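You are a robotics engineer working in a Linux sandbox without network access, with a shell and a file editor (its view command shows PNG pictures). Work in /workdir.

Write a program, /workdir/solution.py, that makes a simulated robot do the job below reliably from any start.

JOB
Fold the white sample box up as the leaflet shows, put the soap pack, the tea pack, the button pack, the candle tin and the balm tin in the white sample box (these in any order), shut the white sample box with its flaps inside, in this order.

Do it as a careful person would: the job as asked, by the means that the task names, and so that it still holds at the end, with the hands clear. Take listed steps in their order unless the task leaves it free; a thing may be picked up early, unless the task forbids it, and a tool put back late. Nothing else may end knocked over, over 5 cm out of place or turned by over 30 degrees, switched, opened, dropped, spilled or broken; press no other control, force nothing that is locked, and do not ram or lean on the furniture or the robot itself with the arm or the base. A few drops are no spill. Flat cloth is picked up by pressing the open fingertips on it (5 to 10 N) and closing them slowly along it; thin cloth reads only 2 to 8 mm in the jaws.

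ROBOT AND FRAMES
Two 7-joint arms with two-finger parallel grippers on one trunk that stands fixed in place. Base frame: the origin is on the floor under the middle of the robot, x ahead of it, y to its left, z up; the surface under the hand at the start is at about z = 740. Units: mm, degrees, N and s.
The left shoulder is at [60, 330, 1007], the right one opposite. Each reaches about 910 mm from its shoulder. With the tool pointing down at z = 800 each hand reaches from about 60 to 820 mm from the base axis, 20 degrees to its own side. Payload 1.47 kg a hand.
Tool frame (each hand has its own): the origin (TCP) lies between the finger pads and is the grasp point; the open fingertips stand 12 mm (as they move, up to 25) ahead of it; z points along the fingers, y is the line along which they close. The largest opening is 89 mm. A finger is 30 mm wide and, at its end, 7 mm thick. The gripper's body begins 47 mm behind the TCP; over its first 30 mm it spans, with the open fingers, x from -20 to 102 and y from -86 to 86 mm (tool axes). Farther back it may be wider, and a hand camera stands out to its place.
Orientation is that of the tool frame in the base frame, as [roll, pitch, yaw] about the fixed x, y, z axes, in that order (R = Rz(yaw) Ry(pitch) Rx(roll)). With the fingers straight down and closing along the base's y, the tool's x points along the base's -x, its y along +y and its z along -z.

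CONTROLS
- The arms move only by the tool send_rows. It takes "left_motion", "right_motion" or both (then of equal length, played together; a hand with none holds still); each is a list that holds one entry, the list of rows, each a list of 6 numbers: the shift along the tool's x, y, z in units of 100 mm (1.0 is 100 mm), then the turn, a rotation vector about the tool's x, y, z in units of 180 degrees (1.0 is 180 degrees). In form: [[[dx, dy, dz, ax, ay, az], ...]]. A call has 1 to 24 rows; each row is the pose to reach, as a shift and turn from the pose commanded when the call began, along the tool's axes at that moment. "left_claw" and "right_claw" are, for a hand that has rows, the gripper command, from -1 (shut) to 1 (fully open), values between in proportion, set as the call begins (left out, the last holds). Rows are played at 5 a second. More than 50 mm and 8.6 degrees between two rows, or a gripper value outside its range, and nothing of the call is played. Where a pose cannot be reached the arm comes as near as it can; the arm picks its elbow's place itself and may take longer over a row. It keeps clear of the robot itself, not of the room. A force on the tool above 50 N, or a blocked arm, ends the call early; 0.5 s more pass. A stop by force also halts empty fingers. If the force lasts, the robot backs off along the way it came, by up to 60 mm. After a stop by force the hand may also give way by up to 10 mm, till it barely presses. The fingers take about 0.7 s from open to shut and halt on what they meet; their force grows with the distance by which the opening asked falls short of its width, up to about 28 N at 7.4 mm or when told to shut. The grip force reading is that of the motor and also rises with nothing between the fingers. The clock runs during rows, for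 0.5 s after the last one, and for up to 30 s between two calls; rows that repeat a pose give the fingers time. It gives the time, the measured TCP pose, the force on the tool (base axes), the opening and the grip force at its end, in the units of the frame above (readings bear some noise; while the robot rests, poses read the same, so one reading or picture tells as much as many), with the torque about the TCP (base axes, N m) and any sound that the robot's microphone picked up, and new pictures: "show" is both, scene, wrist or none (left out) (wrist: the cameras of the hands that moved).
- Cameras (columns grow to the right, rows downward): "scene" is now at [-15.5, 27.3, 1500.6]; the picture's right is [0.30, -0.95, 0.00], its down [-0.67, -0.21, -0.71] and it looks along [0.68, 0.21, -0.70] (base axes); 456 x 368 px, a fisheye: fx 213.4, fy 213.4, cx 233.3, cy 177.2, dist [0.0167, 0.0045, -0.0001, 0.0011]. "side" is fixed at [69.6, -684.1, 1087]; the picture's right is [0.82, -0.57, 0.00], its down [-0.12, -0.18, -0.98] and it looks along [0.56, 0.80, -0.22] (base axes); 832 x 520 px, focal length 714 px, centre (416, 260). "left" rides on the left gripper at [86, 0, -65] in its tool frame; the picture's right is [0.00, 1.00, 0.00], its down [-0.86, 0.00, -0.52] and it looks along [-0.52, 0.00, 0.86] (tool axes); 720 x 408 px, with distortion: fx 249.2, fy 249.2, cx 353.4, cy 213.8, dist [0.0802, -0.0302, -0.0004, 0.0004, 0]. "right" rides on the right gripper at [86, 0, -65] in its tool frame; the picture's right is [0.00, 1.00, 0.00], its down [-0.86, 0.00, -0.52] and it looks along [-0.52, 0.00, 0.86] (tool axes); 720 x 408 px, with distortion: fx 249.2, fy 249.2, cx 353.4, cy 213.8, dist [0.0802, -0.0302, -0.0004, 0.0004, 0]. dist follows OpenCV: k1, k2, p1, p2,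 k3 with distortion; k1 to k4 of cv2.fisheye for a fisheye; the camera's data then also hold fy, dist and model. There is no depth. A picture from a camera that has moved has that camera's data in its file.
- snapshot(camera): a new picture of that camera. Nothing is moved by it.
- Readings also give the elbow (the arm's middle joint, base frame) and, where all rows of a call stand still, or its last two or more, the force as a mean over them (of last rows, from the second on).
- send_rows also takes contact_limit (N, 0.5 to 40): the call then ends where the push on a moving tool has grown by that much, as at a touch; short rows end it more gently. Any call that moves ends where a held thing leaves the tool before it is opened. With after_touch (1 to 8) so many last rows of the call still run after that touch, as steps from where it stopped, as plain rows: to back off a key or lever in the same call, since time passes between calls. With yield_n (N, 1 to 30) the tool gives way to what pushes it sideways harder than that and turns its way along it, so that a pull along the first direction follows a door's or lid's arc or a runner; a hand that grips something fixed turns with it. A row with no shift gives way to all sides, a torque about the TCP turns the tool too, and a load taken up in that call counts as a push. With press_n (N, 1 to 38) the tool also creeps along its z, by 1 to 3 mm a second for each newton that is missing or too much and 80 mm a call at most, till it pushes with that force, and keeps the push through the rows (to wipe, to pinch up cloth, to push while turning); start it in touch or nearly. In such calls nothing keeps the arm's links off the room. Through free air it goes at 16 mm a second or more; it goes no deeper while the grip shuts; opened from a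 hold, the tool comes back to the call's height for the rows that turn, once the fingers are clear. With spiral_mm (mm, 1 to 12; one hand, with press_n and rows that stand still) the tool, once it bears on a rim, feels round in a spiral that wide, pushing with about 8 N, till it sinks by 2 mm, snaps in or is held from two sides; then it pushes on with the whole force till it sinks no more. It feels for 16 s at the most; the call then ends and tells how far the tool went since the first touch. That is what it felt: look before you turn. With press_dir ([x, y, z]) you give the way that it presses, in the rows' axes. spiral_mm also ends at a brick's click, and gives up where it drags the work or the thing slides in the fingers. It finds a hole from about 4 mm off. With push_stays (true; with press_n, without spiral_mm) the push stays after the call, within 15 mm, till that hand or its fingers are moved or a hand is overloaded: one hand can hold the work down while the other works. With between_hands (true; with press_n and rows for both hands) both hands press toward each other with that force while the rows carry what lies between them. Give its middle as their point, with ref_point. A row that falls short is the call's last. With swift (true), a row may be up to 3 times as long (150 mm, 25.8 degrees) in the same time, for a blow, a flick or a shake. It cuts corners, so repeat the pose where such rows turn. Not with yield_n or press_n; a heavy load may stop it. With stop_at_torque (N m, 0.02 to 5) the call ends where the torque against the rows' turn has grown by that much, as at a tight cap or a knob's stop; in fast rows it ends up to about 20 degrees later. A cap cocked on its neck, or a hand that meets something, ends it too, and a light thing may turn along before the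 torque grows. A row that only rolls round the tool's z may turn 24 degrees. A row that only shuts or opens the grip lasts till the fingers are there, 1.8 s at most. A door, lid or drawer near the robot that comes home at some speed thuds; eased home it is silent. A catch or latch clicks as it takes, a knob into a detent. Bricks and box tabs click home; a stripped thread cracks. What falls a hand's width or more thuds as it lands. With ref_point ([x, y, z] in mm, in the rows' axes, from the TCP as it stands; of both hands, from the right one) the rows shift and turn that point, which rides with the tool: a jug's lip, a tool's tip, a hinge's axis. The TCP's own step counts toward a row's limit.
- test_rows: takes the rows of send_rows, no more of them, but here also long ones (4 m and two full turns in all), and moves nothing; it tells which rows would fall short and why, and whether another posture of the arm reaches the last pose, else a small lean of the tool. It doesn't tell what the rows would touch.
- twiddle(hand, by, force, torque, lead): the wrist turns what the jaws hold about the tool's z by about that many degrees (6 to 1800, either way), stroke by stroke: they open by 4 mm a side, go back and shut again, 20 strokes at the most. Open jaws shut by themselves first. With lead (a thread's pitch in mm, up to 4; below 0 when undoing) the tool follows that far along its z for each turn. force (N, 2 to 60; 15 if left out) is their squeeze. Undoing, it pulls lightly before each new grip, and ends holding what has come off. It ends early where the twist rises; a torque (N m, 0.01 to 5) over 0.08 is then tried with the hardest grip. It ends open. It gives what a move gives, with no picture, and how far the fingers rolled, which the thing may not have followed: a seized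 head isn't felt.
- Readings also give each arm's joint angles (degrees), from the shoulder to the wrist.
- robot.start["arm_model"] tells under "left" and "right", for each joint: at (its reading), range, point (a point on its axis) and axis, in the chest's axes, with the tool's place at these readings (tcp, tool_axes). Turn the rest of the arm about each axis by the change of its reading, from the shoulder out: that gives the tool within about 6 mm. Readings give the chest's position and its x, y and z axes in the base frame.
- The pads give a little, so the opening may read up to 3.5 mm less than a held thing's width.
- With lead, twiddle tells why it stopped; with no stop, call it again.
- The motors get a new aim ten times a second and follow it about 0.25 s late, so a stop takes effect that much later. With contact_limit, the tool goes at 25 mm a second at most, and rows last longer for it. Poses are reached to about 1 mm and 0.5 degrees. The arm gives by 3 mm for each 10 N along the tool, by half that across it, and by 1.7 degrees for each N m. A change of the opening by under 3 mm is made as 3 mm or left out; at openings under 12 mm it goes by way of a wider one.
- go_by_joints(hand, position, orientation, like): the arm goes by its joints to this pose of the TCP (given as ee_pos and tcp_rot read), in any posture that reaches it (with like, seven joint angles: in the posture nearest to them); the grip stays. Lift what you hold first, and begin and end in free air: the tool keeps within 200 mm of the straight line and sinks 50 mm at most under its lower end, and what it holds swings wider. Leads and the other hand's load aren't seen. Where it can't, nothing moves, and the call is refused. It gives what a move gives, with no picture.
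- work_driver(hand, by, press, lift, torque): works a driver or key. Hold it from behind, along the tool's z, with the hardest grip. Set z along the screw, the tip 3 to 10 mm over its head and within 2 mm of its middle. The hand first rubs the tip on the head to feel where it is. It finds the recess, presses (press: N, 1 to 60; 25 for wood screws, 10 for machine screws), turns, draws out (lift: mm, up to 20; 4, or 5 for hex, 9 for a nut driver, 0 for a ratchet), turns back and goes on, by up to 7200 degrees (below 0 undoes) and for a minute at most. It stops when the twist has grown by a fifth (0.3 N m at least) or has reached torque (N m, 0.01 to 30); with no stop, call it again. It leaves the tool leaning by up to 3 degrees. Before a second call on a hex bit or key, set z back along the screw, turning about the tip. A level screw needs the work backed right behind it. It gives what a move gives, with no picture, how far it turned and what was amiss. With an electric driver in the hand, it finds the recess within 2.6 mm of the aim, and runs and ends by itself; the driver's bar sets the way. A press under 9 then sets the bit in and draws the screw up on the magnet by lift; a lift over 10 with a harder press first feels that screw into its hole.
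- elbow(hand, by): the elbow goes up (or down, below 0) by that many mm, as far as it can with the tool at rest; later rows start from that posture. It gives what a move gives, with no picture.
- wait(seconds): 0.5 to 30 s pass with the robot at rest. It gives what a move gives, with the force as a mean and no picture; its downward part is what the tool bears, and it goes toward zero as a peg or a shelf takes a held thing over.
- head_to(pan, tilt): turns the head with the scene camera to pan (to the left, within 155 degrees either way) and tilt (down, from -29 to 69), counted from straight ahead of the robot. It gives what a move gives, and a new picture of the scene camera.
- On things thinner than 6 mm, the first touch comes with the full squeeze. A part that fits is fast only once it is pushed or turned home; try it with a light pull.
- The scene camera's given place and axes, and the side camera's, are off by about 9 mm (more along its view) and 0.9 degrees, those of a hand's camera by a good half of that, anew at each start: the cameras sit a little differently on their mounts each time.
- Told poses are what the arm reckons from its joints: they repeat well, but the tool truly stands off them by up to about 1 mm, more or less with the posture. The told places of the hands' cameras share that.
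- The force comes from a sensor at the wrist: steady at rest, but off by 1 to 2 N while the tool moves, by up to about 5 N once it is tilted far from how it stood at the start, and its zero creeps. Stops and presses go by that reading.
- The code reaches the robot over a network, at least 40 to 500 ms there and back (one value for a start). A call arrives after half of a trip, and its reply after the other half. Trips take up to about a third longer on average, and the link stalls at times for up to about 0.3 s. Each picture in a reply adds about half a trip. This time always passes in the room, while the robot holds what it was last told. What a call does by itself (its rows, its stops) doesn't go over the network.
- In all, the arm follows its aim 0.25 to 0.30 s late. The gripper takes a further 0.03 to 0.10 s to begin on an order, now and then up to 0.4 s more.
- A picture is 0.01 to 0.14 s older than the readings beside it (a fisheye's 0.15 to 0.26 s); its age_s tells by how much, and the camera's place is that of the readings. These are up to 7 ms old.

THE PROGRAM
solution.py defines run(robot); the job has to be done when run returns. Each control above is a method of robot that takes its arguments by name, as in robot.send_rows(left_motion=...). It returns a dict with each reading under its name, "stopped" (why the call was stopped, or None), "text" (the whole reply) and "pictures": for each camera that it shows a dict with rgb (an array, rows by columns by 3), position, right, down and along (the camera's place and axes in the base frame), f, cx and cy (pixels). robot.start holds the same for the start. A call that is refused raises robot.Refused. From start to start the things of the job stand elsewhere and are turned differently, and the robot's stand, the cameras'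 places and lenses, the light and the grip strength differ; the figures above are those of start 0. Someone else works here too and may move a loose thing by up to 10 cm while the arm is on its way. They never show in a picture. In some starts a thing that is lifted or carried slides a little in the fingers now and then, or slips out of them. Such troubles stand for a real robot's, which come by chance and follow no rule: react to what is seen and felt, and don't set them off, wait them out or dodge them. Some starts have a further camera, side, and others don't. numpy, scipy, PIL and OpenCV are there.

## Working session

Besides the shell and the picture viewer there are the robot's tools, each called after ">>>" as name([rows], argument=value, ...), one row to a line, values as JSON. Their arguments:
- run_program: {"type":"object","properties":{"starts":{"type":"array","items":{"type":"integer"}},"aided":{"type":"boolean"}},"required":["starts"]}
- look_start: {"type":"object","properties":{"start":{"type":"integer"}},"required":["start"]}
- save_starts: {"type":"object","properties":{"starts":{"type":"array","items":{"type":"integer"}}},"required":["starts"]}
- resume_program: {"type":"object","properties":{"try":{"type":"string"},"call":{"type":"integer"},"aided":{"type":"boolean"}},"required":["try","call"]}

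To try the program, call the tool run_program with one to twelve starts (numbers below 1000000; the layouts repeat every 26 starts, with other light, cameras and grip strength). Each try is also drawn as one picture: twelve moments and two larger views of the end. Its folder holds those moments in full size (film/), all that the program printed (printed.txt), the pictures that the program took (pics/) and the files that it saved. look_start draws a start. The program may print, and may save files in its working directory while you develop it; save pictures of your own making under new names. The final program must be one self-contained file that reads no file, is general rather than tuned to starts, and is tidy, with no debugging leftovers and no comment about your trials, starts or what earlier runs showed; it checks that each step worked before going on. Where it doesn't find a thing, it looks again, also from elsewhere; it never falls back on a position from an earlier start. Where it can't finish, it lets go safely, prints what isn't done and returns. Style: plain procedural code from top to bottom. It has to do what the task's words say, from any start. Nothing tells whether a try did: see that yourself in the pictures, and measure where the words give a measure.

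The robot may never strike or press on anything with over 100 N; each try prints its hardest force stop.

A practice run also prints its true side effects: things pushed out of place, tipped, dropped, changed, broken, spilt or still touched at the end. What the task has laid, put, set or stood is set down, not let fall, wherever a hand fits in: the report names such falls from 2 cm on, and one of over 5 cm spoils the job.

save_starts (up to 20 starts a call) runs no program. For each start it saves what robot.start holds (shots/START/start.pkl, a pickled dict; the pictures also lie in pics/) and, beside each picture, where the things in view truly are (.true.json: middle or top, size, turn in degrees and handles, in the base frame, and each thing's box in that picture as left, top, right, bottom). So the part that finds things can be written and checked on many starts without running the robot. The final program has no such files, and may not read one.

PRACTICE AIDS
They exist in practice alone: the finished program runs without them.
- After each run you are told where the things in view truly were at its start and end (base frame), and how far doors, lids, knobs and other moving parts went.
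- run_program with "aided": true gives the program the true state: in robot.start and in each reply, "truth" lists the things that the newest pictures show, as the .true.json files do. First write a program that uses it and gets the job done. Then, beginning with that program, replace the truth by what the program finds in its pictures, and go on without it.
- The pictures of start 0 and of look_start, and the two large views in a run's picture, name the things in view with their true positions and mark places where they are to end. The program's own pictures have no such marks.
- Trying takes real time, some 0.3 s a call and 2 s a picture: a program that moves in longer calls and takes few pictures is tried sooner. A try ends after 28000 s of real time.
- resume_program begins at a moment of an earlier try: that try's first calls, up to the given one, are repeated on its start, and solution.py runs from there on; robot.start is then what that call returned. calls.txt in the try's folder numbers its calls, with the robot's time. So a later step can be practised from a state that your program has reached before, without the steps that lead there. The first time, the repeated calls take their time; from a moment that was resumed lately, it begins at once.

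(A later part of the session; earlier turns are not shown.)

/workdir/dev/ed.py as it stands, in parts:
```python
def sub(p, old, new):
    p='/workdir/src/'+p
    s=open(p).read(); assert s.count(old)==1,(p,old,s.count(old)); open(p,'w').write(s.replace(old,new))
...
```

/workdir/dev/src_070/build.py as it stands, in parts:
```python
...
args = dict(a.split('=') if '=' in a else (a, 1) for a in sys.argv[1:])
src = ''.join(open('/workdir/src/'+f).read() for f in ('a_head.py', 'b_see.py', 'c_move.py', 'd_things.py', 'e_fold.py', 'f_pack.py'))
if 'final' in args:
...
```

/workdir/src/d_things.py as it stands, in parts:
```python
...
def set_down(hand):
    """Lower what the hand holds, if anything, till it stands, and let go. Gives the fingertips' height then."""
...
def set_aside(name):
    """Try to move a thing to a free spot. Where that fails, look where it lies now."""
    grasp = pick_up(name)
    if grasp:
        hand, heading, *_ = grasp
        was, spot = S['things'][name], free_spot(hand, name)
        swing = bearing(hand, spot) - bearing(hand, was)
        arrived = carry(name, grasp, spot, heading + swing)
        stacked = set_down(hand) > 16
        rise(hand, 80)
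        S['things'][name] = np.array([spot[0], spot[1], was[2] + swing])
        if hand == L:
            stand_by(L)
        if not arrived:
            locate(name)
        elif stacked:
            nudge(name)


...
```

```bash
cd /workdir/src; cat c_move.py; cat z_dev.py
```

```text
# ---------------------------------------------------------------- the arms

def act(control, **arguments):
    """Call a control of the robot, keep its reply and count the clicks heard."""
    S['last'] = getattr(S['robot'], control)(**arguments)
    S['clicks'] += sum(line.count('click') for line in S['last']['text'].splitlines() if line.startswith('heard'))
    return S['last']


def look(*cameras):
    return [sorted_colours(S['robot'].snapshot(camera=camera)['pictures'][camera], camera) for camera in cameras]


def tool(point, heading, lean=0, tip=TIP, lean_to=None, frame=None):
    """The pose that puts a point of the fingertips on a point of the box frame (or another frame).

    The hand's camera stands toward heading, and the hand leans that way, or toward lean_to.
    """
    frame = S['box'] if frame is None else frame
    tilt = about(toward(90 + (heading if lean_to is None else lean_to)), lean)
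    turn = about(UP, frame[2]) @ tilt @ about(UP, heading) @ np.diag([1.0, -1.0, -1.0])
    return placed(point, frame) - turn @ tip, turn


def open_tip(opening):
    """The point between the fingertips, which draw back as the jaws open."""
    return 0, 0, np.interp(opening, [0, 21.6, 44.8, 67, 88.8], [24.6, 25.3, 23.7, 19.5, 12.6])


def shifted(pose, shift):
    """A pose shifted along the axes of the box frame."""
    return pose[0] + about(UP, S['box'][2]) @ np.array(shift, float), pose[1]


def reading(hand):
    """The hand's measured pose."""
    last = S['last']
    return np.array(last[hand + '_ee_pos']), Rotation.from_euler('xyz', last[hand + '_tcp_rot'], True).as_matrix()


def fingertip(hand, tip=TIP):
    """Where a point of the fingertips is, in the box frame."""
    position, turn = reading(hand)
    return in_box_frame(position + turn @ tip)


def force(hand):
    """The force on the hand, in the axes of the box frame."""
    return about(UP, -S['box'][2]) @ np.array(S['last'][hand + '_force'])


def opening(hand):
    return S['last'][hand + '_gripper_width']


def arm_chain(hand, joints):
    """The tool's pose, and the joints' points and axes, at these joint angles."""
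    model = S['robot'].start['arm_model'][hand]
    turn, shift = np.array(S['last']['chest axes'], float).T, np.array(S['last']['chest position'], float)
    points, axes = [], []
    for point, axis, change in zip(np.array(model['point']), model['axis'], np.subtract(joints, model['at'])):
        points.append(turn @ point + shift)
        axes.append(turn @ axis)
        joint = about(axis, change)
        turn, shift = turn @ joint, shift + turn @ (point - joint @ point)
    return (turn @ model['tcp'] + shift, turn @ np.transpose(model['tool_axes'])), np.array(points), np.array(axes)


def shoulder(hand):
    return arm_chain(hand, S['last'][hand + '_joint angles'])[1][0]


def bearing(hand, point):
    """The direction from the hand's shoulder to a point."""
    away = point[:2] - shoulder(hand)[:2]
    return np.degrees(np.arctan2(away[1], away[0]))


def apart(a, b):
    """The distance and the angle between two poses."""
    return np.linalg.norm(a[0] - b[0]), np.degrees(Rotation.from_matrix(a[1].T @ b[1]).magnitude())


def posture(hand, pose):
    """Joint angles for a pose, with the elbow high and the joints off their limits; None if out of reach."""
    low, high = np.array(S['robot'].start['arm_model'][hand]['range']).T
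    middle, half = (low + high) / 2, (high - low) / 2
    best = (-np.inf, None)
    for roll in (-120, 0, 120):
        joints = np.array([20 if hand == L else -20, 10, 0, 90, 0, 75, roll], float)
        for step in range(60):
            now, points, axes = arm_chain(hand, joints)
            miss = np.r_[(pose[0] - now[0]) / 300, Rotation.from_matrix(pose[1] @ now[1].T).as_rotvec()]
            jacobian = np.vstack([np.cross(axes, now[0] - points).T / 300, axes.T])
            inverse = jacobian.T @ np.linalg.inv(jacobian @ jacobian.T + 1e-4 * np.eye(6))
            wish = -3 * ((joints - middle) / half) ** 7
            wish[:3] += np.cross(axes[:3], points[3] - points[:3])[:, 2] / 300
            change = inverse @ miss + (np.eye(7) - inverse @ jacobian) @ wish * (0.15 if step < 50 else 0)
            change *= min(1, 0.35 / (np.abs(change).max() + 1e-9))
            joints = np.clip(joints + np.degrees(change), low + 1, high - 1)
        score = min(np.min(half - np.abs(joints - middle)), 35) + points[3, 2] / 20
        if max(apart(now, pose)) < 1 and score > best[0]:
            best = (score, joints)
    return best[1]


def give(hand):
    """How far the tool yields, in mm for each newton on it: mostly at the shoulder, elbow and wrist."""
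    pose, points, axes = arm_chain(hand, S['last'][hand + '_joint angles'])
    jacobian = np.cross(axes, pose[0] - points).T
    return jacobian @ np.diag([1.7, 1.03, 0, 1.08, 0.27, 1.28, 0]) @ jacobian.T * 1e-6 + np.eye(3) / 4


def unloaded(hand):
    """Where the hand would stand without the force on it."""
    position, turn = reading(hand)
    load = np.array(S['last'][hand + '_force'])
    return (position - give(hand) @ load if np.linalg.norm(load) > 1.5 else position), turn


def aim(hand):
    """The pose that the hand is commanded to."""
    if hand in S['aim'] and np.linalg.norm(force(hand)) > 1.5:
        return S['aim'][hand]
    return unloaded(hand)


def between(a, b, share):
    turn = Rotation.from_matrix(a[1].T @ b[1]).as_rotvec()
    return a[0] + (b[0] - a[0]) * share, a[1] @ Rotation.from_rotvec(turn * share).as_matrix()


def as_row(start, pose):
    shift, turn = start[1].T @ (pose[0] - start[0]), Rotation.from_matrix(start[1].T @ pose[1]).as_rotvec()
    return np.r_[shift / 100, turn / np.pi].tolist()


def move_hands(paths, step=40, jaws=None, **options):
    """Take the hands through their lists of poses together. Gives why they were stopped, or None."""
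    rows = {hand: [aim(hand)] for hand in paths}
    for poses in zip(*paths.values()):
        gaps = [apart(rows[hand][-1], pose) for hand, pose in zip(paths, poses)]
        count = max(1, *(int(np.ceil(max(length / step, angle / 7.5))) for length, angle in gaps))
        for hand, pose in zip(paths, poses):
            rows[hand] += [between(rows[hand][-1], pose, (i + 1) / count) for i in range(count)]
    if 'press_n' not in options and 'contact_limit' not in options:
        rows = {hand: poses + poses[-1:] for hand, poses in rows.items()}
    trace_gap(rows)  #T
    total = len(next(iter(rows.values()))) - 1
    chunk = int(np.ceil(total / np.ceil(total / 22)))
    for first in range(0, total, chunk):
        for hand in paths:
            options[hand + '_motion'] = [[as_row(rows[hand][first], pose) for pose in rows[hand][first + 1:][:chunk]]]
            S['aim'].pop(hand, None)
            if jaws is not None:
                options[hand + '_claw'] = float(np.clip(jaws / 44.4 - 1, -1, 1))
        stopped = act('send_rows', **options)['stopped']
        if stopped:
            trace_stop(stopped)  #T
            if 'passed its limit' in stopped or 'blocked' in stopped:
                raise Trouble('a hand ran into something')
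            return stopped
    for hand in paths:
        goal = rows[hand][-1]
        S['aim'][hand] = (unloaded(hand)[0], goal[1]) if 'press_n' in options else goal
        length, angle = apart(unloaded(hand), S['aim'][hand])
        trace_miss(hand, length, angle, options)  #T
        if 'out of reach' in S['last']['text'] and (length > 12 or angle > 6):
            raise OutOfReach(f'the {hand} hand cannot get where it has to')
    return None


def move(hand, *poses, **options):
    return move_hands({hand: poses}, **options)


def make_good(hand, pose):
    """Make up for what the arm has yielded on its way to a pose. Tells whether it got there."""
    position, turn = aim(hand)
    move(hand, (position + np.clip(pose[0] - reading(hand)[0], -10, 10), turn), step=4)
    trace('  good', apart(reading(hand), pose)[0])  #T
    return apart(reading(hand), pose)[0] < 3


def set_jaws(hand, width):
    for _ in range(2):
        if not move(hand, *[aim(hand)] * 2, jaws=width):
            return


def rise(hand, height, **options):
    """Lift the fingertips straight up to a height over the table, unless they are higher."""
    move(hand, shifted(aim(hand), UP * max(0, height - fingertip(hand)[2])), **options)


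def travel(hand, pose):
    """Go through free air to a pose, and take a good posture on the way."""
    joints = posture(hand, pose)
    if joints is None:
        raise Trouble(f'the {hand} hand cannot reach that far')
    rise(hand, 140)
    angles = Rotation.from_matrix(pose[1]).as_euler('xyz', degrees=True)
    try:
        act('go_by_joints', hand=hand, position=pose[0].tolist(), orientation=angles.tolist(), like=joints.tolist())
        S['aim'][hand] = pose
    except S['robot'].Refused:
        print('refused', hand)  #T
        move(hand, pose)


def hover(hand, pose):
    """Go to a pose in free air: straight where the wrist has room to turn, else by the joints."""
    now = reading(hand)
    rolls = [wrapped(np.degrees(np.arctan2(turn[1, 0], turn[0, 0])) - bearing(hand, position))
             for position, turn in (now, pose)]
    if max(np.abs(rolls)) < 140 and abs(rolls[1] - rolls[0]) < 120:
        try:
            move(hand, pose)
            return
        except OutOfReach:
            S['aim'].pop(hand)
    travel(hand, pose)


def press(hand, poses, newtons, direction, **options):
    """Go through poses while pressing along a direction of the box frame."""
    along = aim(hand)[1].T @ about(UP, S['box'][2]) @ np.array(direction, float)
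    return move(hand, *poses, press_n=float(newtons), press_dir=along.tolist(), **options)


def lean_on(hand, newtons, direction, rows=5, **options):
    """Press along a direction of the box frame, for the time of so many rows."""
    press(hand, [aim(hand)] * rows, newtons, direction, **options)


def touch_down(hand, depth):
    """Lower the fingertips slowly, by depth at most, till they bear lightly on something. Tells whether they do."""
    if not move(hand, shifted(aim(hand), -UP * depth), step=1.5, contact_limit=2):
        return False
    lean_on(hand, 3, -UP, 3)
    return True


def pin(hand, newtons):
    """Press straight down on what lies just under the fingertips, and keep pressing."""
    lean_on(hand, 3, -UP, 4, push_stays=True)
    straight = about(UP, -S['box'][2]) @ give(hand) @ -UP
    straight /= np.linalg.norm(straight)
    lean_on(hand, newtons * -straight[2], straight, 6, push_stays=True)


import pickle, base64, time
np.set_printoptions(precision=1, suppress=True, linewidth=200)
import builtins
def print(*a):
    with open('log.txt', 'a') as f: builtins.print(*a, file=f)
    if str(a[0]).startswith(('Trouble', 'Not done', 'The box', 'STOP', 'refused')): builtins.print(*a, '@%d' % CALLS[0])
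PRE = 'white sample box'
SHORT = {'left side':'LS','right side':'RS','left front ear':'LF','right front ear':'RF','left back ear':'LB','right back ear':'RB','front wall':'FW','wall top':'WT','inner wall':'IW','back wall':'BW','lid':'LID','left lid wing':'LW','right lid wing':'RW','lid flap':'FL'}
TRUTH = {}; SHOWN = {}; CALLS = [0]
def truth_of(r):
    t = r.get('truth') or []
    if isinstance(t, dict): t = t.get('things', [])
    return {x['name']: x for x in t}
class Counted:
    def __init__(self, robot): self.r = robot; self.start = robot.start; self.Refused = robot.Refused
    def __getattr__(self, name):
        def f(**kw):
            r = getattr(self.r, name)(**kw); CALLS[0] += 1
            if name == 'snapshot': TRUTH.update(truth_of(r))
            for l in r.get('text', '').split('\n'):
                if l.startswith('heard'): print('  >>', l, '@%d' % CALLS[0])
            return r
        return f
def angles():
    out = []
    for k, v in SHORT.items():
        if PRE+' '+k in TRUTH:
            a = TRUTH[PRE+' '+k]['now']
            if abs(a-SHOWN.get(v, 0)) > 1.2: out.append('%s=%.0f' % (v, a)); SHOWN[v] = a
    return ' '.join(out)
def fine(*keys):
    return ' '.join('%s=%.0f' % (v, TRUTH[PRE+' '+k]['now']) for k, v in SHORT.items() if v in keys and PRE+' '+k in TRUTH)
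FINE = True
def trace(*a): print(*[round(float(x), 2) if isinstance(x, (float, np.floating)) else x for x in a])
def trace_stop(why):
    if 'as was asked' not in why: print('STOP @%d' % CALLS[0], why[:110])
def trace_miss(hand, length, angle, options):
    if 'press_n' not in options and (length > 4 or angle > 3 or 'out of reach' in S['last']['text']):
        print('miss @%d' % CALLS[0], hand, round(length, 1), round(angle, 1), np.array(S['last'][hand+'_joint angles']).round(), [l[:160] for l in S['last']['text'].split('\n') if 'out of reach' in l])
def trace_gap(rows):
    n = len(next(iter(rows.values()))); best = 1e9
    for i in range(n):
        P = [rows[h][i] if h in rows else reading(h) for h in (L, R)]
        A, B = ([p - t[:, 2]*d for d in (60, 120, 180, 240)] for p, t in P)
        best = min(best, min(np.linalg.norm(a-b) for a in A for b in B))
    if best < 125: print('gap %.0f @%d' % (best, CALLS[0]+1))
def trace_box(where, share):
    b = TRUTH.get(PRE)
    print('box', where, '%.2f' % share, '' if not b else 'err %s' % (np.r_[where[:2]-b['centre'][:2], wrapped(where[2]-b['yaw'])]), angles(), '@%d' % CALLS[0])
def trace_thing(name, where, share, *more):
    t = TRUTH.get(name)
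    print(name[:6], where, '%.2f' % share, '' if not t or where is None else 'err %s' % np.r_[where[:2]-t['centre'][:2], wrapped(where[2]-t['yaw'], 180)*('pack' in name)], *[round(m) if not isinstance(m, str) else m for m in more], '@%d' % CALLS[0])
def trace_hands(label, *hands, snap=None):
    if snap and AIDED[0]: S['robot'].snapshot(camera=snap)
    print(' ', label, ' '.join('%s %s F%s' % (h[0], fingertip(h), force(h).round()) for h in hands), angles() if snap else '')
AIDED = [False]
def dev_steps(steps):
    AIDED[0] = 'truth' in S['robot'].start
    S['robot'] = Counted(S['robot'])
    steps = list(steps); names = [s[1][0].__name__ for s in steps]
    if RESUME:
        state = pickle.loads(base64.b64decode(RESUME)); CALLS[0] = state.pop('calls')
        if 'arm_model' not in S['robot'].start: S['robot'].start = dict(S['robot'].start, arm_model=state['arm_model'])
        i = names.index(state.pop('stage')); S.update(state)
    else: i = 0
    return steps[i:names.index(UNTIL)+1 if UNTIL else None]
def dev_stage(step):
    name = step.__name__ if step else 'end'
    print('==', name, '@%d' % CALLS[0], 't=%.0f' % S['last']['time_s'], 'cpu %.0f' % time.process_time())
    state = {k: v for k, v in S.items() if k not in ('robot', 'last')}
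    state.update(stage=name, calls=CALLS[0], arm_model=S['robot'].start['arm_model'])
    pickle.dump(state, open('stage_%s.pkl' % name, 'wb'))
```

```bash
cd /workdir/src; cat e_fold.py
```

```text
# ---------------------------------------------------------------- bringing the blank to the work place

def drag_blank(shift):
    """Slide the blank by a shift in the base frame, with a fingertip on its middle."""
    middle = placed(BALANCE, S['box'])[:2]
    length = np.linalg.norm(shift)
    hover(L, tool((*middle, 100), -90, frame=BASE))
    move(L, tool((*middle, 9), -90, frame=BASE), jaws=0)
    touch_down(L, 12)
    lean_on(L, 12, -UP)
    position, turn = aim(L)
    stroke = np.r_[shift, 0] * (min(length, 170) * 1.1 + 6) / length
    press(L, [(position + stroke, turn)], 12, -UP, step=9)
    S['box'] = S['box'] + stroke / 1.15


def plan_pushes(where, angle, margin):
    """The ways to turn a blank at where by pushing an end sideways: the finger's path, the turns, the end place."""
    way = np.sign(angle)
    outline = placed(FLAT, where)
    for x, y in ((-83 * way, -160), (128 * way, 218), (72 * way, 296)):
        pivot = placed((0, BALANCE[1] - 170 ** 2 / (y - BALANCE[1]), 0), where)
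        start = placed((x + 23 * np.sign(x), y, 0), where)
        turns = np.linspace(0, angle + way * np.degrees(8 / np.linalg.norm(start - pivot)), 7)
        points = np.vstack([start, placed(BALANCE, where), placed((0, 0, 0), where), outline]) - pivot
        swept = np.array([pivot + points @ about(UP, a).T for a in turns])[..., :2]
        path, reach = swept[:, 0], np.linalg.norm(swept[:, 0] - shoulder(L)[:2], axis=1)
        room = min(path[:, 0].min() - S['near'] - 25, room_at(path).min() - 70, reach.min() - 290, 705 - reach.max(),
                   swept[:, 1, 0].min() - S['near'] - 90, room_at(swept).min() - 10,
                   swept[..., 0].min() - 130, swept[..., 1].min() + 255)
        if room > margin:
            yield path, turns, np.r_[swept[-1, 2], where[2] + angle]


def push_round(path, turns):
    """Set the left fingertips on the table and push the blank's edge along a path. Tells whether they got there."""
    ahead = bearing(L, path[3])
    heading = ahead + wrapped(S['box'][2] + turns[3] - ahead, 180) - turns[3]
    hover(L, tool((*path[0], 100), heading, frame=BASE))
    move(L, tool((*path[0], 6), heading, frame=BASE), jaws=0)
    touch_down(L, 12)
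    offset = aim(L)[0] - tool((*path[0], 0), heading, frame=BASE)[0]
    poses = [tool(np.r_[point, 0] + offset, heading + a, frame=BASE) for point, a in zip(path, turns)]
    return not press(L, poses[1:], 3, -UP, step=10, contact_limit=15)


def turn_blank(goal):
    """Turn the blank toward straight, or first slide it to where there is room for that. Tells whether it turned."""
    shifts = [(0, 0)] + [(x, y) for x in range(-200, 201, 25) for y in range(-240, 241, 40)]
    plans = []
    for angle in {np.clip(-S['box'][2], -most, most) for most in (50, 25)}:
        for shift in shifts:
            for path, turns, end in plan_pushes(S['box'] + [*shift, 0], angle, 15 * any(shift)):
                cost = 150 * any(shift) + np.hypot(*shift) + np.linalg.norm(end[:2] - goal) / 2 - 8 * abs(angle)
                plans.append((cost, shift, path, turns, end))
    if not plans:
        raise Trouble('there is no room to turn the blank')
    _, shift, path, turns, end = min(plans, key=lambda plan: plan[0])
    if any(shift):
        drag_blank(shift)
    elif push_round(path, turns):
        S['box'] = end
    return not any(shift)


def bring_blank():
    """Bring the blank in front of the robot, its lid to the left, where both hands reach it."""
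    stand_by(R)
    goal = np.array([S['work'] + 10, 23.0])
    turned = True
    for _ in range(16):
        if abs(S['box'][2]) > (7 if turned else 3):
            turned = turn_blank(goal)
        elif np.linalg.norm(goal - S['box'][:2]) > 17:
            drag_blank(goal - S['box'][:2])
        else:
            return
        rise(L, 60)
        middle = placed(BALANCE, S['box'])
        hover(L, tool((min(middle[0] + 20, 620), middle[1] - 50, 220), -90, frame=BASE))
        measure_box(L)
    raise Trouble('the blank could not be brought within reach of both hands')


def calibrate():
    """Look at the flat blank from three sides with each hand, to learn how the cameras sit on them."""
    for _ in range(3):
        pics = []
        for hand, views in ((L, ((0, 180, 130, -120), (40, -40, 200, -30), (30, 230, 110, 60))),
                            (R, ((0, -60, 130, 120), (40, 110, 200, 30), (30, -130, 110, -60)))):
            for *point, heading in views:
                hover(hand, tool(point, heading))
                pics += look(hand)
            stand_by(hand)
        if fit_mounts(pics):
            return
        measure_box(L, R)
        bring_blank()
    raise Trouble('the blank could not be measured')


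# ---------------------------------------------------------------- folding

def on_panel(name, radius, angle, lean=0):
    """The pose in which the fingertips' edge bears on the back of a panel folded up by angle."""
    _, hinge, out, _ = PANELS[name]
    cos, sin = np.cos(np.radians(angle)), np.sin(np.radians(angle))
    outward, upward = radius * cos + CARD / 2 * sin, radius * sin - CARD / 2 * cos
    return tool(np.array([*hinge, CARD / 2]) + toward(out) * outward + UP * upward, out, lean, TOE)


def beside(name, distance, height):
    """The pose in which the fingertips' edge stands that far out from a panel's hinge."""
    _, hinge, out, _ = PANELS[name]
    return tool(np.array([*hinge, height]) + toward(out) * distance, out, tip=TOE)


def catch_edge(hand, name, length, newtons):
    """Set the fingertips on the table and against the edge of a flat panel. Tells whether they bear on it."""
    _, hinge, out, _ = PANELS[name]
    move(hand, beside(name, length + 5, 6), step=20)
    make_good(hand, beside(name, length + 5, 4))
    touch_down(hand, 10)
    trace_hands('touched', hand)  #T
    lean_on(hand, newtons, -toward(out), 7)
    trace_hands('leant', hand)  #T
    return (fingertip(hand, TOE) - [*hinge, 0]) @ toward(out) > length - 14


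def lift_edge(hand, name, radius, angle, newtons):
    """Bend up the edge that the fingertips bear against, by their friction on it."""
    inward, start = -toward(PANELS[name][2]), aim(hand)
    press(hand, [shifted(start, inward * radius * (1 - np.cos(a)) + UP * (2 + radius * np.sin(a)))
                 for a in np.radians(np.arange(4, angle + 1, 4))], newtons, inward)


def overfold(name, hand, radius, angle):
    """Push a raised panel over to an angle and hold it there till the crease sets. Tells whether it got that far."""
    move(hand, *[on_panel(name, radius, a) for a in np.linspace(75, angle, 12)])
    far_enough = make_good(hand, on_panel(name, radius, angle))
    trace_hands('over', hand, snap=L if hand == R else R)  #T
    act('wait', seconds=9)
    move(hand, *[on_panel(name, radius, a) for a in np.linspace(angle - 10, 60, 10)])
    return far_enough


def crease(name, worker, holder, hold_at, lean_to, length, angle, rest):
    """Raise a short panel by its edge while the other hand pins the card, and fold it past upright so that it stays."""
    def holding(height):
        return tool((*hold_at, height), PANELS[name][2] + 180, 18 / abs(toward(lean_to)[1]), lean_to=lean_to)

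    for newtons in (14, 16, 18):
        if S['folds'].get(name) == rest:
            return
        move_hands({holder: [holding(85), holding(9)], worker: [beside(name, length + 16, z) for z in (85, 30)]},
                   step=30, jaws=0)
        pin(holder, 32)
        raised = S['folds'].get(name, 0) > 20
        if raised:
            move(worker, beside(name, length + 4, 12))
        elif catch_edge(worker, name, length, newtons):
            lift_edge(worker, name, length, 52, newtons)
            raised = True
        trace_hands('lifted', worker, holder)  #T
        S['box'][:2] = placed([*(fingertip(holder)[:2] - hold_at), 0], S['box'])[:2]
        creased = raised and overfold(name, worker, length - 11, angle)
        move_hands({holder: [holding(95)], worker: [beside(name, 70, 95)]}, step=30)
        S['folds'][name] = rest
        S['folds'][name] = min(seen_fold(measure_box(worker, holder), name, [rest, 30, 0]), rest if creased else 70)
    if S['folds'][name] != rest:
        raise Trouble('a panel would not fold up')


def fold_sides():
    """Fold both side walls up."""
    travel(L, tool((-120, 0, 140), 180))
    travel(R, tool((120, 0, 140), 0))
    measure_box(L, R)
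    for sx, worker, holder in ((1, R, L), (-1, L, R)):
        crease(('side', sx), worker, holder, (-58 * sx, 0), 90 * sx, 53.3, 147, 87)
        S['folds'].update({('ear', sx, sy): -12 for sy in (-1, 1)})


def stand_off():
    """Hold the hands over the two ends of the tray, from where their cameras see all of it."""
    move_hands({L: [tool((0, 130, 100), 90)], R: [tool((0, -130, 100), -90)]}, jaws=0)


def fold_ear(sx, sy):
    """Sweep an ear inward, well past square, while the other hand pins the box's floor.

    The sweep begins low and with the hand leaning away, or the side would tip in and dig the ear into the card.
    """
    worker, holder = (L, R) if sy > 0 else (R, L)
    name = 'ear', sx, sy

    def sweeping(angle, lift=0):
        cos, sin = np.cos(np.radians(angle)), np.sin(np.radians(angle))
        radius, lean, height = (np.interp(angle, [40, 80], ends) for ends in ((56, 40), (20, 0), (7.5, 16)))
        point = sx * (88.5 - radius * sin + 15.5 * cos), sy * (73.2 + radius * cos + 15.5 * sin), height + lift
        return tool(point, 90 * sy, lean, lean_to=90 - 90 * sx)

    def holding(height):
        return tool((-56 * sx, -40 * sy, height), -90 * sy)

    for attempt in range(3):
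        stand_off()
        move_hands({holder: [holding(80), holding(7)], worker: [sweeping(-50, 75), sweeping(-50, 55)]}, step=30)
        pin(holder, 20)
        stuck = (move(worker, sweeping(-50), contact_limit=4)
                 or move(worker, *[sweeping(a) for a in np.linspace(-35, 152, 18)], contact_limit=9 + 3 * attempt))
        trace_hands('ear', worker, holder)  #T
        if not stuck:
            act('wait', seconds=6)
            move(worker, *[sweeping(a) for a in np.linspace(140, 65, 7)])
        rise(worker, 70)
        rise(holder, 70)
        stand_off()
        S['folds'][name] = 90
        if seen_fold(measure_box(L, R), name, [90, 20, 0, -20]) == 90 and not stuck:
            return
        S['folds'][name] = 0
    raise Trouble('an ear would not fold in')


def fold_ears():
    """Fold the four ears of the side walls in."""
    move(R, tool((120, -100, 130), -45), tool((60, -200, 130), -90))
    travel(L, tool((0, 150, 140), 90))
    for sx, sy in ((1, 1), (-1, 1), (-1, -1), (1, -1)):
        if S['folds']['ear', sx, sy] != 90:
            fold_ear(sx, sy)


def square_sides():
    """Nudge both sides upright, so that the ears lie low enough for the front wall to roll over them."""
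    for way, step in (([(130, 95), (130, 35)], 40), ([(97, 35)] * 10, 6), ([(112, 35), (130, 95)], 30)):
        move_hands({L: [tool((-x, 0, z), 90) for x, z in way], R: [tool((x, 0, z), -90) for x, z in way]}, step=step)
    stand_off()
    pics = measure_box(L, R)
    if any(seen_fold(pics, ('side', sx), [87, 30, 0]) < 87 for sx in (-1, 1)):
        raise Trouble('a side does not stand upright')


def scoop_front():
    """Get the fingertips under the front wall: lift its edge, then push in so that it climbs up them."""
    move(R, beside('front', 122, 30))
    catch_edge(R, 'front', 112, 12)
    trace_hands('caught', R, L, snap=R)  #T
    lift_edge(R, 'front', 56, 64, 14)
    trace_hands('edge', R, L, snap=R)  #T
    move(R, *[tool((0, y, height), -90, lean, TOE)
              for y, height, lean in ((-146, 48, 0), (-145, 45, 10), (-145, 46, 20), (-144, 50, 30))], step=3)
    trace_hands('plough', R, L, snap=R)  #T


def raise_front():
    """Raise the front wall and bend its top over the ears. Tells whether the hand then felt it spring back."""
    def bending(angle):
        cos, sin = np.cos(np.radians(angle)), np.sin(np.radians(angle))
        point = 0, -76.5 + 44 * sin - CARD / 2 * cos, 54.5 + 44 * cos + CARD / 2 * sin
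        return tool(point, -90, 28 - 0.26 * angle, TOE)

    scoop_front()
    move(R, *[on_panel('front', radius, a, 30) for a, radius in ((45, 87), (55, 91), (70, 94), (90, 94))], step=8)
    trace_hands('up', R, L, snap=R)  #T
    move(R, *[bending(a) for a in (30, 60, 80, 88)], step=6)
    trace_hands('bent', R, L, snap=R)  #T
    bent = act('wait', seconds=6)['right_force'][2] > 2
    move(R, *[tool((0, y, z), -90, tip=TOE) for y, z in ((-50, 85), (-90, 95), (-140, 85))], step=15)
    return bent


def roll_front():
    """Push the inner wall over and down with one finger and close on it, while the other backs the front wall.

    The hand leans so that the load bends that finger the way it is stiff. Tells whether the wall went down.
    """
    def straddling(y, height, width, lean):
        return tool((0, y, height), 0, lean, np.add(open_tip(width), (0, -width / 2, 0)), lean_to=-90)

    first, last = (66, 66) if S['folds'].get('inner') else (82, 76)
    move(R, straddling(-150, 82, 56, 34), jaws=56)
    move(R, *[straddling(y, height, 56, 34) for y, height in ((-140, first), (-72, first), (-37, last))], step=8)
    for y, height, width, lean in ((-32, 62, 53, 24), (-31, 50, 50, 18), (-34, 39, 46, 14), (-40, 29, 40, 8),
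                                   (-49, 21, 30, 3), (-58, 19, 21, 0)):
        for _ in range(2):
            if not move(R, straddling(y, height, width, lean), jaws=width, step=4):
                break
        trace_hands('roll %.0f' % opening(R), R, snap=R)  #T
        if np.linalg.norm(force(R)) > 20:
            return False
    S['folds'].update(rim=56, inner=55)
    return opening(R) < 29 and force(R)[2] < 8


def on_front_wall(height):
    """The pose in which the jaws straddle the upright front wall."""
    return tool((0, -73.2, height), 0)


def pinch_front():
    """Pinch the inner wall to the front wall. Its tabs drag on the floor: lifting the tray a little frees them."""
    for _ in range(4):
        move(R, on_front_wall(22), jaws=min(opening(R) + 10, 31))
        if move(R, on_front_wall(10), contact_limit=8):
            return False
        set_jaws(R, 0)
        for height in (10, 14, 18, 22, 26):
            if opening(R) > 12:
                move(R, *[on_front_wall(height)] * 6)
                trace_hands('drawn %.1f' % opening(R), R, snap=R)  #T
        move(R, on_front_wall(10), step=4)
        trace_hands('pinched %.1f' % opening(R), R, snap=R)  #T
        if opening(R) < 12:
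            return opening(R) > 6
        set_jaws(R, opening(R) + 6)
    return False


def lock_front():
    """Pinch the front wall, and press on its top till both tabs click into the floor."""
    for _ in range(3):
        if not pinch_front():
            return False
        set_jaws(R, 22)
        rise(R, 75)
        move(R, on_front_wall(66), jaws=0)
        if not move(R, on_front_wall(50), contact_limit=2):
            return False
        trace_hands('top', R)  #T
        pin(R, 30)
        trace_hands('pressed %d' % S['clicks'], R, snap=R)  #T
        rise(R, 75)
        if S['clicks'] >= 2:
            return True
        move(R, on_front_wall(62), jaws=31)
    return False


def fold_front():
    """Raise the front wall, roll it over the ears and lock it, while the left hand pins the floor."""
    for _ in range(4):
        move_hands({L: [tool((0, 45, z), 90, 20, HEEL) for z in (90, 7)],
                    R: [beside('front', 125, z) for z in (90, 85)]}, step=30, jaws=0)
        pin(L, 28)
        S['clicks'] = 0
        if not S['folds'].get('front') and raise_front():
            S['folds'].update(front=50, rim=40)
        rolled = S['folds'].get('front') and roll_front()
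        move(L, tool((0, 45, 70), 90, 20, HEEL), tool((0, 200, 120), 90), step=25)
        if rolled and lock_front():
            break
        set_jaws(R, 60)
        rise(R, 110)
        hover(R, tool((0, -200, 130), -90))
        measure_box(L, R)
    else:
        raise Trouble('the front wall would not roll over and lock')
    S['folds'].update({'front': 90, 'rim': 84, 'inner': 96, ('side', -1): 89, ('side', 1): 89})
    S['firm'] = ['front', ('side', -1), ('side', 1)]
    move(R, tool((60, -150, 120), -20))
    measure_box(R, L)


def shift_tray(where):
    """Slide the tray by its front wall."""
    for _ in range(3):
        move(R, on_front_wall(90), on_front_wall(62), jaws=35)
        if not move(R, on_front_wall(15), contact_limit=4):
            set_jaws(R, 0)
            S['box'] = np.array(where, float)
            move(R, on_front_wall(15), step=20)
            set_jaws(R, 25)
        rise(R, 90)
        move_hands({R: [tool((80, -60, 120), 0)], L: [tool((0, 260, 130), 90)]}, jaws=0)
        measure_box(R, L)
        if np.all(np.abs(S['box'] - where) < [10, 10, 3]):
            return
    raise Trouble('the tray could not be moved')


def fold_lid_flaps():
    """Crease the lid's two wings and its flap while the lid still lies flat."""
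    travel(L, tool((-140, 215, 140), 180))
    crease(('wing', -1), L, R, (52, 215), -56, 46, 148, 88)
    crease(('wing', 1), R, L, (-52, 215), 90, 46, 148, 88)
    move(R, tool((80, 100, 130), -45), tool((0, -50, 130), -90))
    travel(L, tool((0, 330, 140), 90))
    crease('flap', L, R, (0, 155), -90, 46.3, 140, 84)


def look_into_box():
    """Measure the tray's place from over its front wall, from where the camera also sees what lies in it."""
    for _ in range(2):
        hover(R, tool((0, -20, 150), -90))
        set_jaws(R, 0)
        pics = measure_box(R)
        if np.linalg.norm(fingertip(R) - (0, -20, 150)) < 25:
            break
    return pics


def push_back_wall(angles):
    """Push the lid from behind, so that the back wall goes through these angles."""
    move(L, *[on_panel('back', 175, a, 35) for a in angles], step=15)


def raise_back():
    """Lift the lid by its flap, then push it and the back wall upright from behind."""
    hinge = np.array([0, 76.5, CARD / 2])

    def on_flap(angle, out=0):
        point = np.array([0, 275.5, 26]) + out * toward(90) * 0.1 + out * UP
        return tool(hinge + about((1, 0, 0), angle) @ (point - hinge), 0, 6 - angle, lean_to=90)

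    for _ in range(3):
        move(R, tool((0, -65, 90), -90, 20, HEEL), tool((0, -35, 7), -90, 20, HEEL), step=30)
        pin(R, 10)
        move(L, on_flap(0, 70), on_flap(0, 28), jaws=40)
        move(L, on_flap(0), contact_limit=4)
        set_jaws(L, 0)
        move(L, *[on_flap(a) for a in np.linspace(5, 56, 12)])
        trace_hands('lifted %.1f' % opening(L), L, R)  #T
        act('wait', seconds=4)
        move(L, *[on_flap(a) for a in (49, 42, 34, 26)])
        set_jaws(L, 40)
        move(L, on_flap(26, 55), tool((0, 290, 180), 45), tool((0, 310, 150), 90, 35, TOE), jaws=40)
        S['folds']['back'] = seen_fold(look(L, R), 'back', [16, 25, 8, 0])
        trace('back', S['folds']['back'])  #T
        if S['folds']['back'] > 8:
            break
    else:
        raise Trouble('the lid would not lift')
    move(L, tool((0, 295, 25), 90, 35, TOE), tool((0, 255, 25), 90, 35, TOE), jaws=0)
    push_back_wall(np.linspace(10, 94, 15))
    trace_hands('upright', L, R, snap=R)  #T
    act('wait', seconds=8)
    push_back_wall(np.linspace(85, 30, 8))
    move_hands({L: [tool((0, 320, 130), 90, 20, TOE)], R: [tool((0, -65, 90), -90, 20, HEEL)]})
    move(L, tool((0, 340, 200), 90))
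    S['folds']['back'] = 42
    pics = look_into_box()
    S['folds']['back'] = seen_fold(pics, 'back', [42, 36, 48, 54, 30, 20, 10])
    trace('back', S['folds']['back'])  #T
    if S['folds']['back'] < 30:
        raise Trouble('the back wall would not stand up')
```

```bash
cd /workdir/src; cat b_see.py; cat ../dev/x_dropb.py; cat ../dev/ed.py
```

```text
# ---------------------------------------------------------------- pictures

def project(pic, points, correction=None):
    """Pixels of base-frame points. The correction is the camera's true shift and turn in its own axes."""
    correction = S['mount'][pic['camera']] if correction is None else correction
    axes = np.array([pic['right'], pic['down'], pic['along']], float).T
    seen = (np.asarray(points, float) - pic['position']) @ axes - correction[:3]
    seen = seen @ Rotation.from_rotvec(np.radians(correction[3:])).as_matrix()
    x, y, z = seen[..., 0], seen[..., 1], seen[..., 2]
    k = list(pic.get('dist', [])) + [0.0] * 5
    if pic.get('model') == 'fisheye':
        radius = np.hypot(x, y) + 1e-9
        t = np.arctan2(radius, z)
        t = t * (1 + k[0] * t ** 2 + k[1] * t ** 4 + k[2] * t ** 6 + k[3] * t ** 8)
        u, v = x / radius * t, y / radius * t
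    else:
        u, v = x / np.maximum(z, 1), y / np.maximum(z, 1)
        r2 = np.minimum(u * u + v * v, 3)
        gain = 1 + k[0] * r2 + k[1] * r2 ** 2 + k[4] * r2 ** 3
        u, v = (u * gain + 2 * k[2] * u * v + k[3] * (r2 + 2 * u * u),
                v * gain + 2 * k[3] * u * v + k[2] * (r2 + 2 * v * v))
    pixels = np.stack([pic['cx'] + pic['f'] * u, pic['cy'] + pic.get('fy', pic['f']) * v], -1)
    return np.clip(pixels, -5000, 5000)


def sample(image, pixels):
    """The image's values at an array of pixels; zero outside it."""
    grid = np.asarray(pixels, np.float32)
    rows = grid if grid.ndim == 3 else grid[None]
    values = cv2.remap(image, rows[..., 0].copy(), rows[..., 1].copy(), cv2.INTER_LINEAR)
    return values if grid.ndim == 3 else values[0]


def sorted_colours(pic, camera):
    """The picture with maps of its tint, of the green table and of white card added."""
    rgb = cv2.GaussianBlur(np.asarray(pic['rgb'], np.float32), (0, 0), 0.9) + 2
    logs = np.log(rgb)
    tint, light = logs[..., [0, 2]] - logs[..., 1:2], logs[..., 1]
    green = (tint[..., 0] < -0.18) & (np.abs(tint[..., 1] + 0.08) < 0.13) & (light > 3)
    table_tint = np.median(tint[green], axis=0) if green.mean() > 0.02 else np.array([-0.31, -0.08])
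    light = light - (np.median(light[green]) if green.mean() > 0.02 else 4.2)
    tint = tint - table_tint
    table = (np.linalg.norm(tint, axis=-1) < 0.13) & (light > -0.9)
    card = (np.linalg.norm(tint - CARD_TINT, axis=-1) < 0.13) & (light > -0.6)
    whiteness = rgb[..., 0] - np.exp(table_tint[0]) * rgb[..., 1]
    return dict(pic, camera=camera, position=np.array(pic['position'], float), tint=tint, light=light,
                table=table.astype(np.float32), card=card.astype(np.float32),
                whiteness=whiteness.astype(np.float32))


def table_grid(step):
    """A grid of base-frame points on the table, in front of the robot."""
    xs, ys = np.arange(100, 1000, step), np.arange(-750, 800, step)
    return np.stack(np.meshgrid(xs, ys, [S['table']], indexing='ij'), -1)[:, :, 0]


def box_mask(pic, where, folds):
    """The part of the picture that the box would cover."""
    frames = panel_frames(folds)
    mask = np.zeros(pic['table'].shape, np.uint8)
    for name in PANELS:
        corners = np.vstack([panel_corners(name, frames, height) for height in (0, CARD)])
        pixels = project(pic, placed(corners, where))
        cv2.fillConvexPoly(mask, cv2.convexHull(np.round(pixels * 8).astype(np.int32)), 1, shift=3)
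    return mask.astype(np.float32)


def box_edges(pic, where, folds, names, reach):
    """Where the picture shows the named panels' outline against the table, within reach pixels.

    Gives the outline's points in the box frame, the pixels found for them, the outline's normals in the
    picture, and the number of points whose edge is not hidden by something else.
    """
    frames = panel_frames(folds)
    eye = about(UP, -where[2]) @ (pic['position'] - placed([0, 0, 0], where))
    points, alongs, middles = [], [], []
    for name in names:
        corners, face = panel_corners(name, frames), frames[name][0] @ UP
        middle = corners.mean(axis=0)
        for a, b in zip(corners, np.roll(corners, 1, axis=0)):
            length = np.linalg.norm(b - a)
            along = (b - a) / length
            outward = np.cross(along, face) * np.sign(np.cross(along, face) @ (a - middle))
            for s in np.arange(4, length - 3, 4):
                point = a + along * s
                points.append(point - face * CARD / 2 * np.sign((eye - point) @ face * ((eye - point) @ outward)))
                alongs.append(along)
                middles.append(middle)
    points = np.array(points)
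    pixels, ahead, inside = (project(pic, placed(p, where)) for p in (points, points + alongs, middles))
    normals = (ahead - pixels)[:, ::-1] * [1, -1]
    normals /= np.linalg.norm(normals, axis=1, keepdims=True) + 1e-9
    normals *= np.sign(np.sum(normals * (pixels - inside), axis=1, keepdims=True))
    mask = box_mask(pic, where, folds)
    height, width = mask.shape
    free = np.all([sample(mask, pixels + normals * d) < 0.3 for d in (2.5, 5)], axis=0)
    free &= np.all((pixels > 6) & (pixels < [width - 7, height - 7]), axis=1)
    if not free.any():
        return np.zeros((0, 3)), np.zeros((0, 2)), np.zeros((0, 2)), 0
    points, pixels, normals = points[free], pixels[free], normals[free]
    steps = np.arange(-reach - 3, reach + 3.1, 0.5)
    lines = pixels[:, None] + normals[:, None] * steps[None, :, None]
    white, table, card = (sample(pic[key], lines) for key in ('whiteness', 'table', 'card'))
    drop = white[:, 4:-8] - white[:, 8:-4]
    drop = np.maximum(drop, 0) * (card[:, :-12] > 0.5) * (table[:, 12:] > 0.5)
    peak = np.argmax(drop, axis=1)[:, None]
    weights = np.maximum(drop - 0.5 * drop.max(axis=1, keepdims=True), 0)
    weights *= np.abs(np.arange(drop.shape[1]) - peak) <= 4
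    found = weights.sum(axis=1) > 0
    offsets = (weights @ steps[6:-6])[found] / weights.sum(axis=1)[found]
    in_view = np.mean(table + card, axis=1) > 0.7
    pixels = pixels[found] + normals[found] * offsets[:, None]
    return points[found], pixels, normals[found], int(np.sum(in_view | found))


def softened(misses, scale):
    """Misses scaled down so that outliers count for little in a sum of squares."""
    return np.sign(misses) * scale * np.sqrt(np.log1p((misses / scale) ** 2))


def fit_box(pics, where, folds, names, cameras=(), reaches=(14, 6, 3)):
    """Refine the box's place, and the mounts of the named cameras. Also gives the share of edges that fit."""
    where = np.array(where, float)
    for reach in reaches:
        edges = [box_edges(pic, where, folds, names, reach) for pic in pics]
        if sum(len(edge[0]) for edge in edges) < 25:
            return where, 0.0

        def misses(values):
            mounts = dict(S['mount'], **{c: values[3 + 6 * i:9 + 6 * i] for i, c in enumerate(cameras)})
            off = np.concatenate([
                np.sum((project(pic, placed(points, values), mounts[pic['camera']]) - pixels) * normals, axis=1)
                for pic, (points, pixels, normals, _) in zip(pics, edges)])
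            priors = [mounts[c] / [4, 4, 4, 0.5, 0.5, 0.5] for c in cameras]
            return np.concatenate([softened(off, reach / 4), *priors, (values[:3] - where) * 0.02])

        fit = least_squares(misses, np.concatenate([where] + [S['mount'][c] for c in cameras]), max_nfev=25)
        where = fit.x[:3]
        for i, camera in enumerate(cameras):
            S['mount'][camera] = fit.x[3 + 6 * i:9 + 6 * i]
    count = sum(len(edge[0]) for edge in edges)
    return where, float(np.sum(np.abs(fit.fun[:count]) < softened(2.8, reach / 4)) / sum(edge[3] for edge in edges))


def search_box(pics, folds, yaws):
    """The two likeliest rough places of the box, from its footprint among the white patches on the table."""
    step = 6
    grid = table_grid(step) + UP * CARD
    card, table = (np.max([sample(pic[key], project(pic, grid)) for pic in pics], axis=0) for key in ('card', 'table'))
    card = np.where(table > 0.5, 0, card)
    card, table = (np.pad(image, 40).astype(np.float32) for image in (card, table))
    frames = panel_frames(folds)
    places = []
    for yaw in yaws:
        shape = np.zeros((121, 121), np.uint8)
        for name in PANELS:
            corners = panel_corners(name, frames) @ about(UP, yaw).T
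            cv2.fillConvexPoly(shape, np.round(corners[:, 1::-1] / step + 60).astype(np.int32), 1)
        ring = (cv2.dilate(shape, np.ones((9, 9), np.uint8)) - shape).astype(np.float32)
        score = (cv2.matchTemplate(card - 3 * table, shape.astype(np.float32), cv2.TM_CCORR)
                 + cv2.matchTemplate(2 * table - card, ring, cv2.TM_CCORR))
        i, j = np.unravel_index(np.argmax(score), score.shape)
        places.append((score[i, j], grid[0, 0, 0] + (i + 20) * step, grid[0, 0, 1] + (j + 20) * step, yaw))
    places = [np.array(place[1:]) for place in sorted(places, reverse=True)]
    return places[:1] + [place for place in places if abs(wrapped(place[2] - places[0][2])) > 30][:1]


def seen_fold(pics, name, angles):
    """The one of these angles of a panel that best explains the pictures; the first where they tell nothing."""
    scores = np.zeros(len(angles))
    scores[0] = 150
    ground = table_grid(10)
    ground = ground[(ground[..., 0] > S['near'] + 15) & (ground[..., 0] < 700) & (np.abs(ground[..., 1]) < 480)]
    for pic in pics:
        rays = ground - pic['position']
        ahead = ground[rays @ pic['along'] > 0.55 * np.linalg.norm(rays, axis=1)]
        on_table = cv2.fillConvexPoly(np.zeros_like(pic['card']), cv2.convexHull(np.int32(project(pic, ahead))), 1)
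        evidence = pic['card'] * on_table - pic['table'] * (pic['card'] == 0)
        scores += [np.sum(box_mask(pic, S['box'], {**S['folds'], name: angle}) * evidence) for angle in angles]
    trace('  seen', name, scores - scores.max())  #T
    return angles[int(np.argmax(scores))]


def is_tin(name):
    return name.endswith('tin')


def thing_corners(name):
    """A thing's corners in its own frame."""
    length, width, height = THINGS[name]['size']
    if length == width:
        ring = np.array([toward(a)[:2] for a in range(0, 360, 15)]) * width / 2
    else:
        ring = np.array([(-1, -1), (1, -1), (1, 1), (-1, 1)]) * [length / 2, width / 2]
    return np.array([(x, y, z) for z in (0, height) for x, y in ring])


def grid_round(point, height):
    """A fine level grid round a point, at a height over the table."""
    cells = np.arange(-80, 80, 0.8)
    return np.stack(np.meshgrid(point[0] + cells, point[1] + cells, [S['table'] + height], indexing='ij'), -1)[:, :, 0]


def thing_patches(pic, name, grid):
    """The outlines, in cells of the grid, of the patches that have the thing's colour; the largest first."""
    pixels = project(pic, grid)
    tint, light = sample(pic['tint'], pixels), sample(pic['light'], pixels)
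    own = np.array(THINGS[name]['tint'])
    depth = tint @ own / (own @ own)
    alike = np.linalg.norm(tint - depth[..., None] * own, axis=-1) < 0.1 + 0.2 * depth * np.linalg.norm(own)
    background = in_tray(grid) * (own @ CARD_TINT) / (own @ own)
    contrast = (depth - background) / (1 - background)
    mask = (light > -1.3) & alike & (contrast > 0.52)
    if is_tin(name):
        # Glare on the glossy lid makes its colour pale, but leaves the hue.
        hue = (own - CARD_TINT) / np.linalg.norm(own - CARD_TINT)
        colour = tint - CARD_TINT
        mask |= (light > -0.2) & (colour @ hue > 0.12) & (np.abs(colour @ [hue[1], -hue[0]]) < 0.07)
    mask = cv2.morphologyEx(mask.astype(np.uint8), cv2.MORPH_OPEN, np.ones((2, 2), np.uint8))
    patches = []
    for outline in cv2.findContours(mask, cv2.RETR_EXTERNAL, cv2.CHAIN_APPROX_NONE)[0]:
        if len(outline) > 15:
            inside = cv2.drawContours(np.zeros_like(mask), [outline], 0, 1, -1) & mask
            fullest = np.percentile(np.maximum(depth, contrast)[inside > 0], 90)
            if (0.62 if is_tin(name) else 0.72) < fullest < (1.3 if name == 'soap pack' else 2):
                patches.append(outline)
    return sorted(patches, key=cv2.contourArea, reverse=True)


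def fit_thing(pic, name, near):
    """The place of a thing near a point, and the share of its outline that fits."""
    length, width, height = THINGS[name]['size']
    lift = CARD * in_tray([near[0], near[1], 0])
    top = S['table'] + lift + height
    grid = grid_round(near, lift + height)
    patches = thing_patches(pic, name, grid)
    if not patches or cv2.contourArea(cv2.convexHull(patches[0])) * 0.64 < 0.3 * length * width:
        return None, 0.0
    rim = grid[patches[0][:, 0, 1], patches[0][:, 0, 0]]
    middle = (rim.max(axis=0) + rim.min(axis=0)) / 2
    slack = max(2.5, 2 * np.linalg.norm(middle - pic['position']) / pic['f'])
    beyond = rim + 2 * slack * (rim - middle) / (np.linalg.norm(rim - middle, axis=1, keepdims=True) + 1e-9)
    rim = rim[sample(pic['table'] + pic['card'], project(pic, beyond)) > 0.5][::3, :2]
    if len(rim) < 12:
        return None, 0.0

    def outline(where):
        rays = placed(thing_corners(name) + UP * lift, where) - pic['position']
        flat = (pic['position'] + rays * ((top - pic['position'][2]) / rays[:, 2:]))[:, :2]
        return flat[cv2.convexHull(np.float32(flat), returnPoints=False)[:, 0]]

    def misses(where):
        corners = outline(where)
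        normals = (np.roll(corners, -1, axis=0) - corners)[:, ::-1] * [1, -1]
        normals /= np.linalg.norm(normals, axis=1, keepdims=True)
        return np.max(rim @ normals.T - np.sum(corners * normals, axis=1), axis=1)

    fits = [least_squares(misses, [middle[0], middle[1], yaw], loss='cauchy', f_scale=1.5, max_nfev=25)
            for yaw in ([0] if length == width else range(0, 180, 30))]
    fit = min(fits, key=lambda f: f.cost)
    whole = cv2.arcLength(np.float32(outline(fit.x)), True) / 2.65
    return fit.x, min(1.0, np.sum(np.abs(fit.fun) < slack) / whole)


def find_thing(pics, name, least_share=0.4):
    """The place of a thing that lies on the table or in the box, from the picture that shows it best; or None."""
    length, width, height = THINGS[name]['size']
    grid = table_grid(3) + UP * height
    best = (0.0, None)
    for pic in pics:
        patches = [p for p in thing_patches(pic, name, grid)
                   if 0.25 < cv2.contourArea(cv2.convexHull(p)) * 9 / (length * width) < 3]
        for patch in patches[:3]:
            near = grid[patch[:, 0, 1], patch[:, 0, 0]].mean(axis=0)
            where, share = fit_thing(pic, name, near)
            score = share / np.linalg.norm(near - pic['position'])
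            if share > least_share and score > best[0]:
                best = (score, where)
    return best[1]

WHICH='b'
SCEN = {
 'a': {'candle tin': [(-33,-84,66,-90,0), (-33,-64,66,-90,0)], 'balm tin': [(60,-170,30,-90,70), (-10,30,66,-90,0)],
       'soap pack': [(-37,-80,66,-90,0), (-37,-66,66,-90,0)], 'tea pack': [(35,-62,66,-90,0), (20,-64,66,-90,0)], 'button pack': [(-22,-23,66,0,0), (0,-64,66,0,0)]},
 'b': {'candle tin': [(-33,-76,66,-90,0), (-33,-58,66,-90,0)], 'balm tin': [(33,-70,66,-90,0), (33,-90,66,-90,0)],
       'soap pack': [(-37,-92,66,-90,0), (-37,-52,66,-90,0)], 'tea pack': [(35,-72,66,-90,0), (-10,-23,66,-90,0)], 'button pack': [(0,-80,66,0,0), (0,-58,66,0,0)]},
}
DROPS = SCEN[WHICH]
_carry = carry
def carry(name, grasp, goal, heading):
    if DROPS.get(name) and S['firm'] and abs(in_box_frame([*goal, 0])[1] + 135) < 1:
        x, y, lift, turn, tilt = DROPS[name].pop(0)
        at = placed((y, 0, 0), S['things'][x]) if isinstance(x, str) else placed((x, y, 0), S['box'])
        hand, first, lean, width, _ = grasp
        move(hand, grasp_pose(S['things'][name], first, 0, width, 70), grasp_pose(at, (turn+first)/2, 0, width, 70), grasp_pose(at, turn, tilt, width, 70), grasp_pose(at, turn, tilt, width, lift))
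        set_jaws(hand, width + 16); rise(hand, 110); set_jaws(hand, 0)
        look(R); t = TRUTH.get(name)
        print('DROP', name, x, y, '->', t and in_box_frame(t['centre']), '@%d' % CALLS[0])
        return False
    return _carry(name, grasp, goal, heading)
_put_in = put_in
def put_in(name):
    _put_in(name)
    if DROPS.get(name):
        print('again'); set_aside(name); _put_in(name)
    print('PUT', name, in_box_frame(TRUTH[name]['centre']), 'box', S['box'])
def sub(p, old, new):
    p='/workdir/src/'+p
    s=open(p).read(); assert s.count(old)==1,(p,old,s.count(old)); open(p,'w').write(s.replace(old,new))
def func(p, name, new):
    """replace a top-level function"""
    import re
    p='/workdir/src/'+p; s=open(p).read()
    m=re.search(r'^def %s\(.*?(?=^\S|\Z)'%name, s.replace('\0',''), re.S|re.M)
    i=s.index('def %s('%name); m2=re.search(r'\n\n\n(?=\S)', s[i:]); j=i+m2.start() if m2 else len(s.rstrip('\n'))
    open(p,'w').write(s[:i]+new.strip('\n')+s[j:])
```

```bash
cd /workdir/src; python3 - <<'E'
import sys; sys.path.insert(0,'../dev')
from ed import *
sub('d_things.py', """        hand, heading, *_ = grasp
        was, spot""", """        hand, heading, *_, high = grasp
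        was, spot""")
sub('d_things.py', "stacked = set_down(hand) > 16", "stacked = set_down(hand) > 16 + high")
E
awk 'length>120{print FILENAME": "FNR}' a_head.py b_see.py c_move.py d_things.py e_fold.py f_pack.py; python3 build.py
```

```text
(no output)
```

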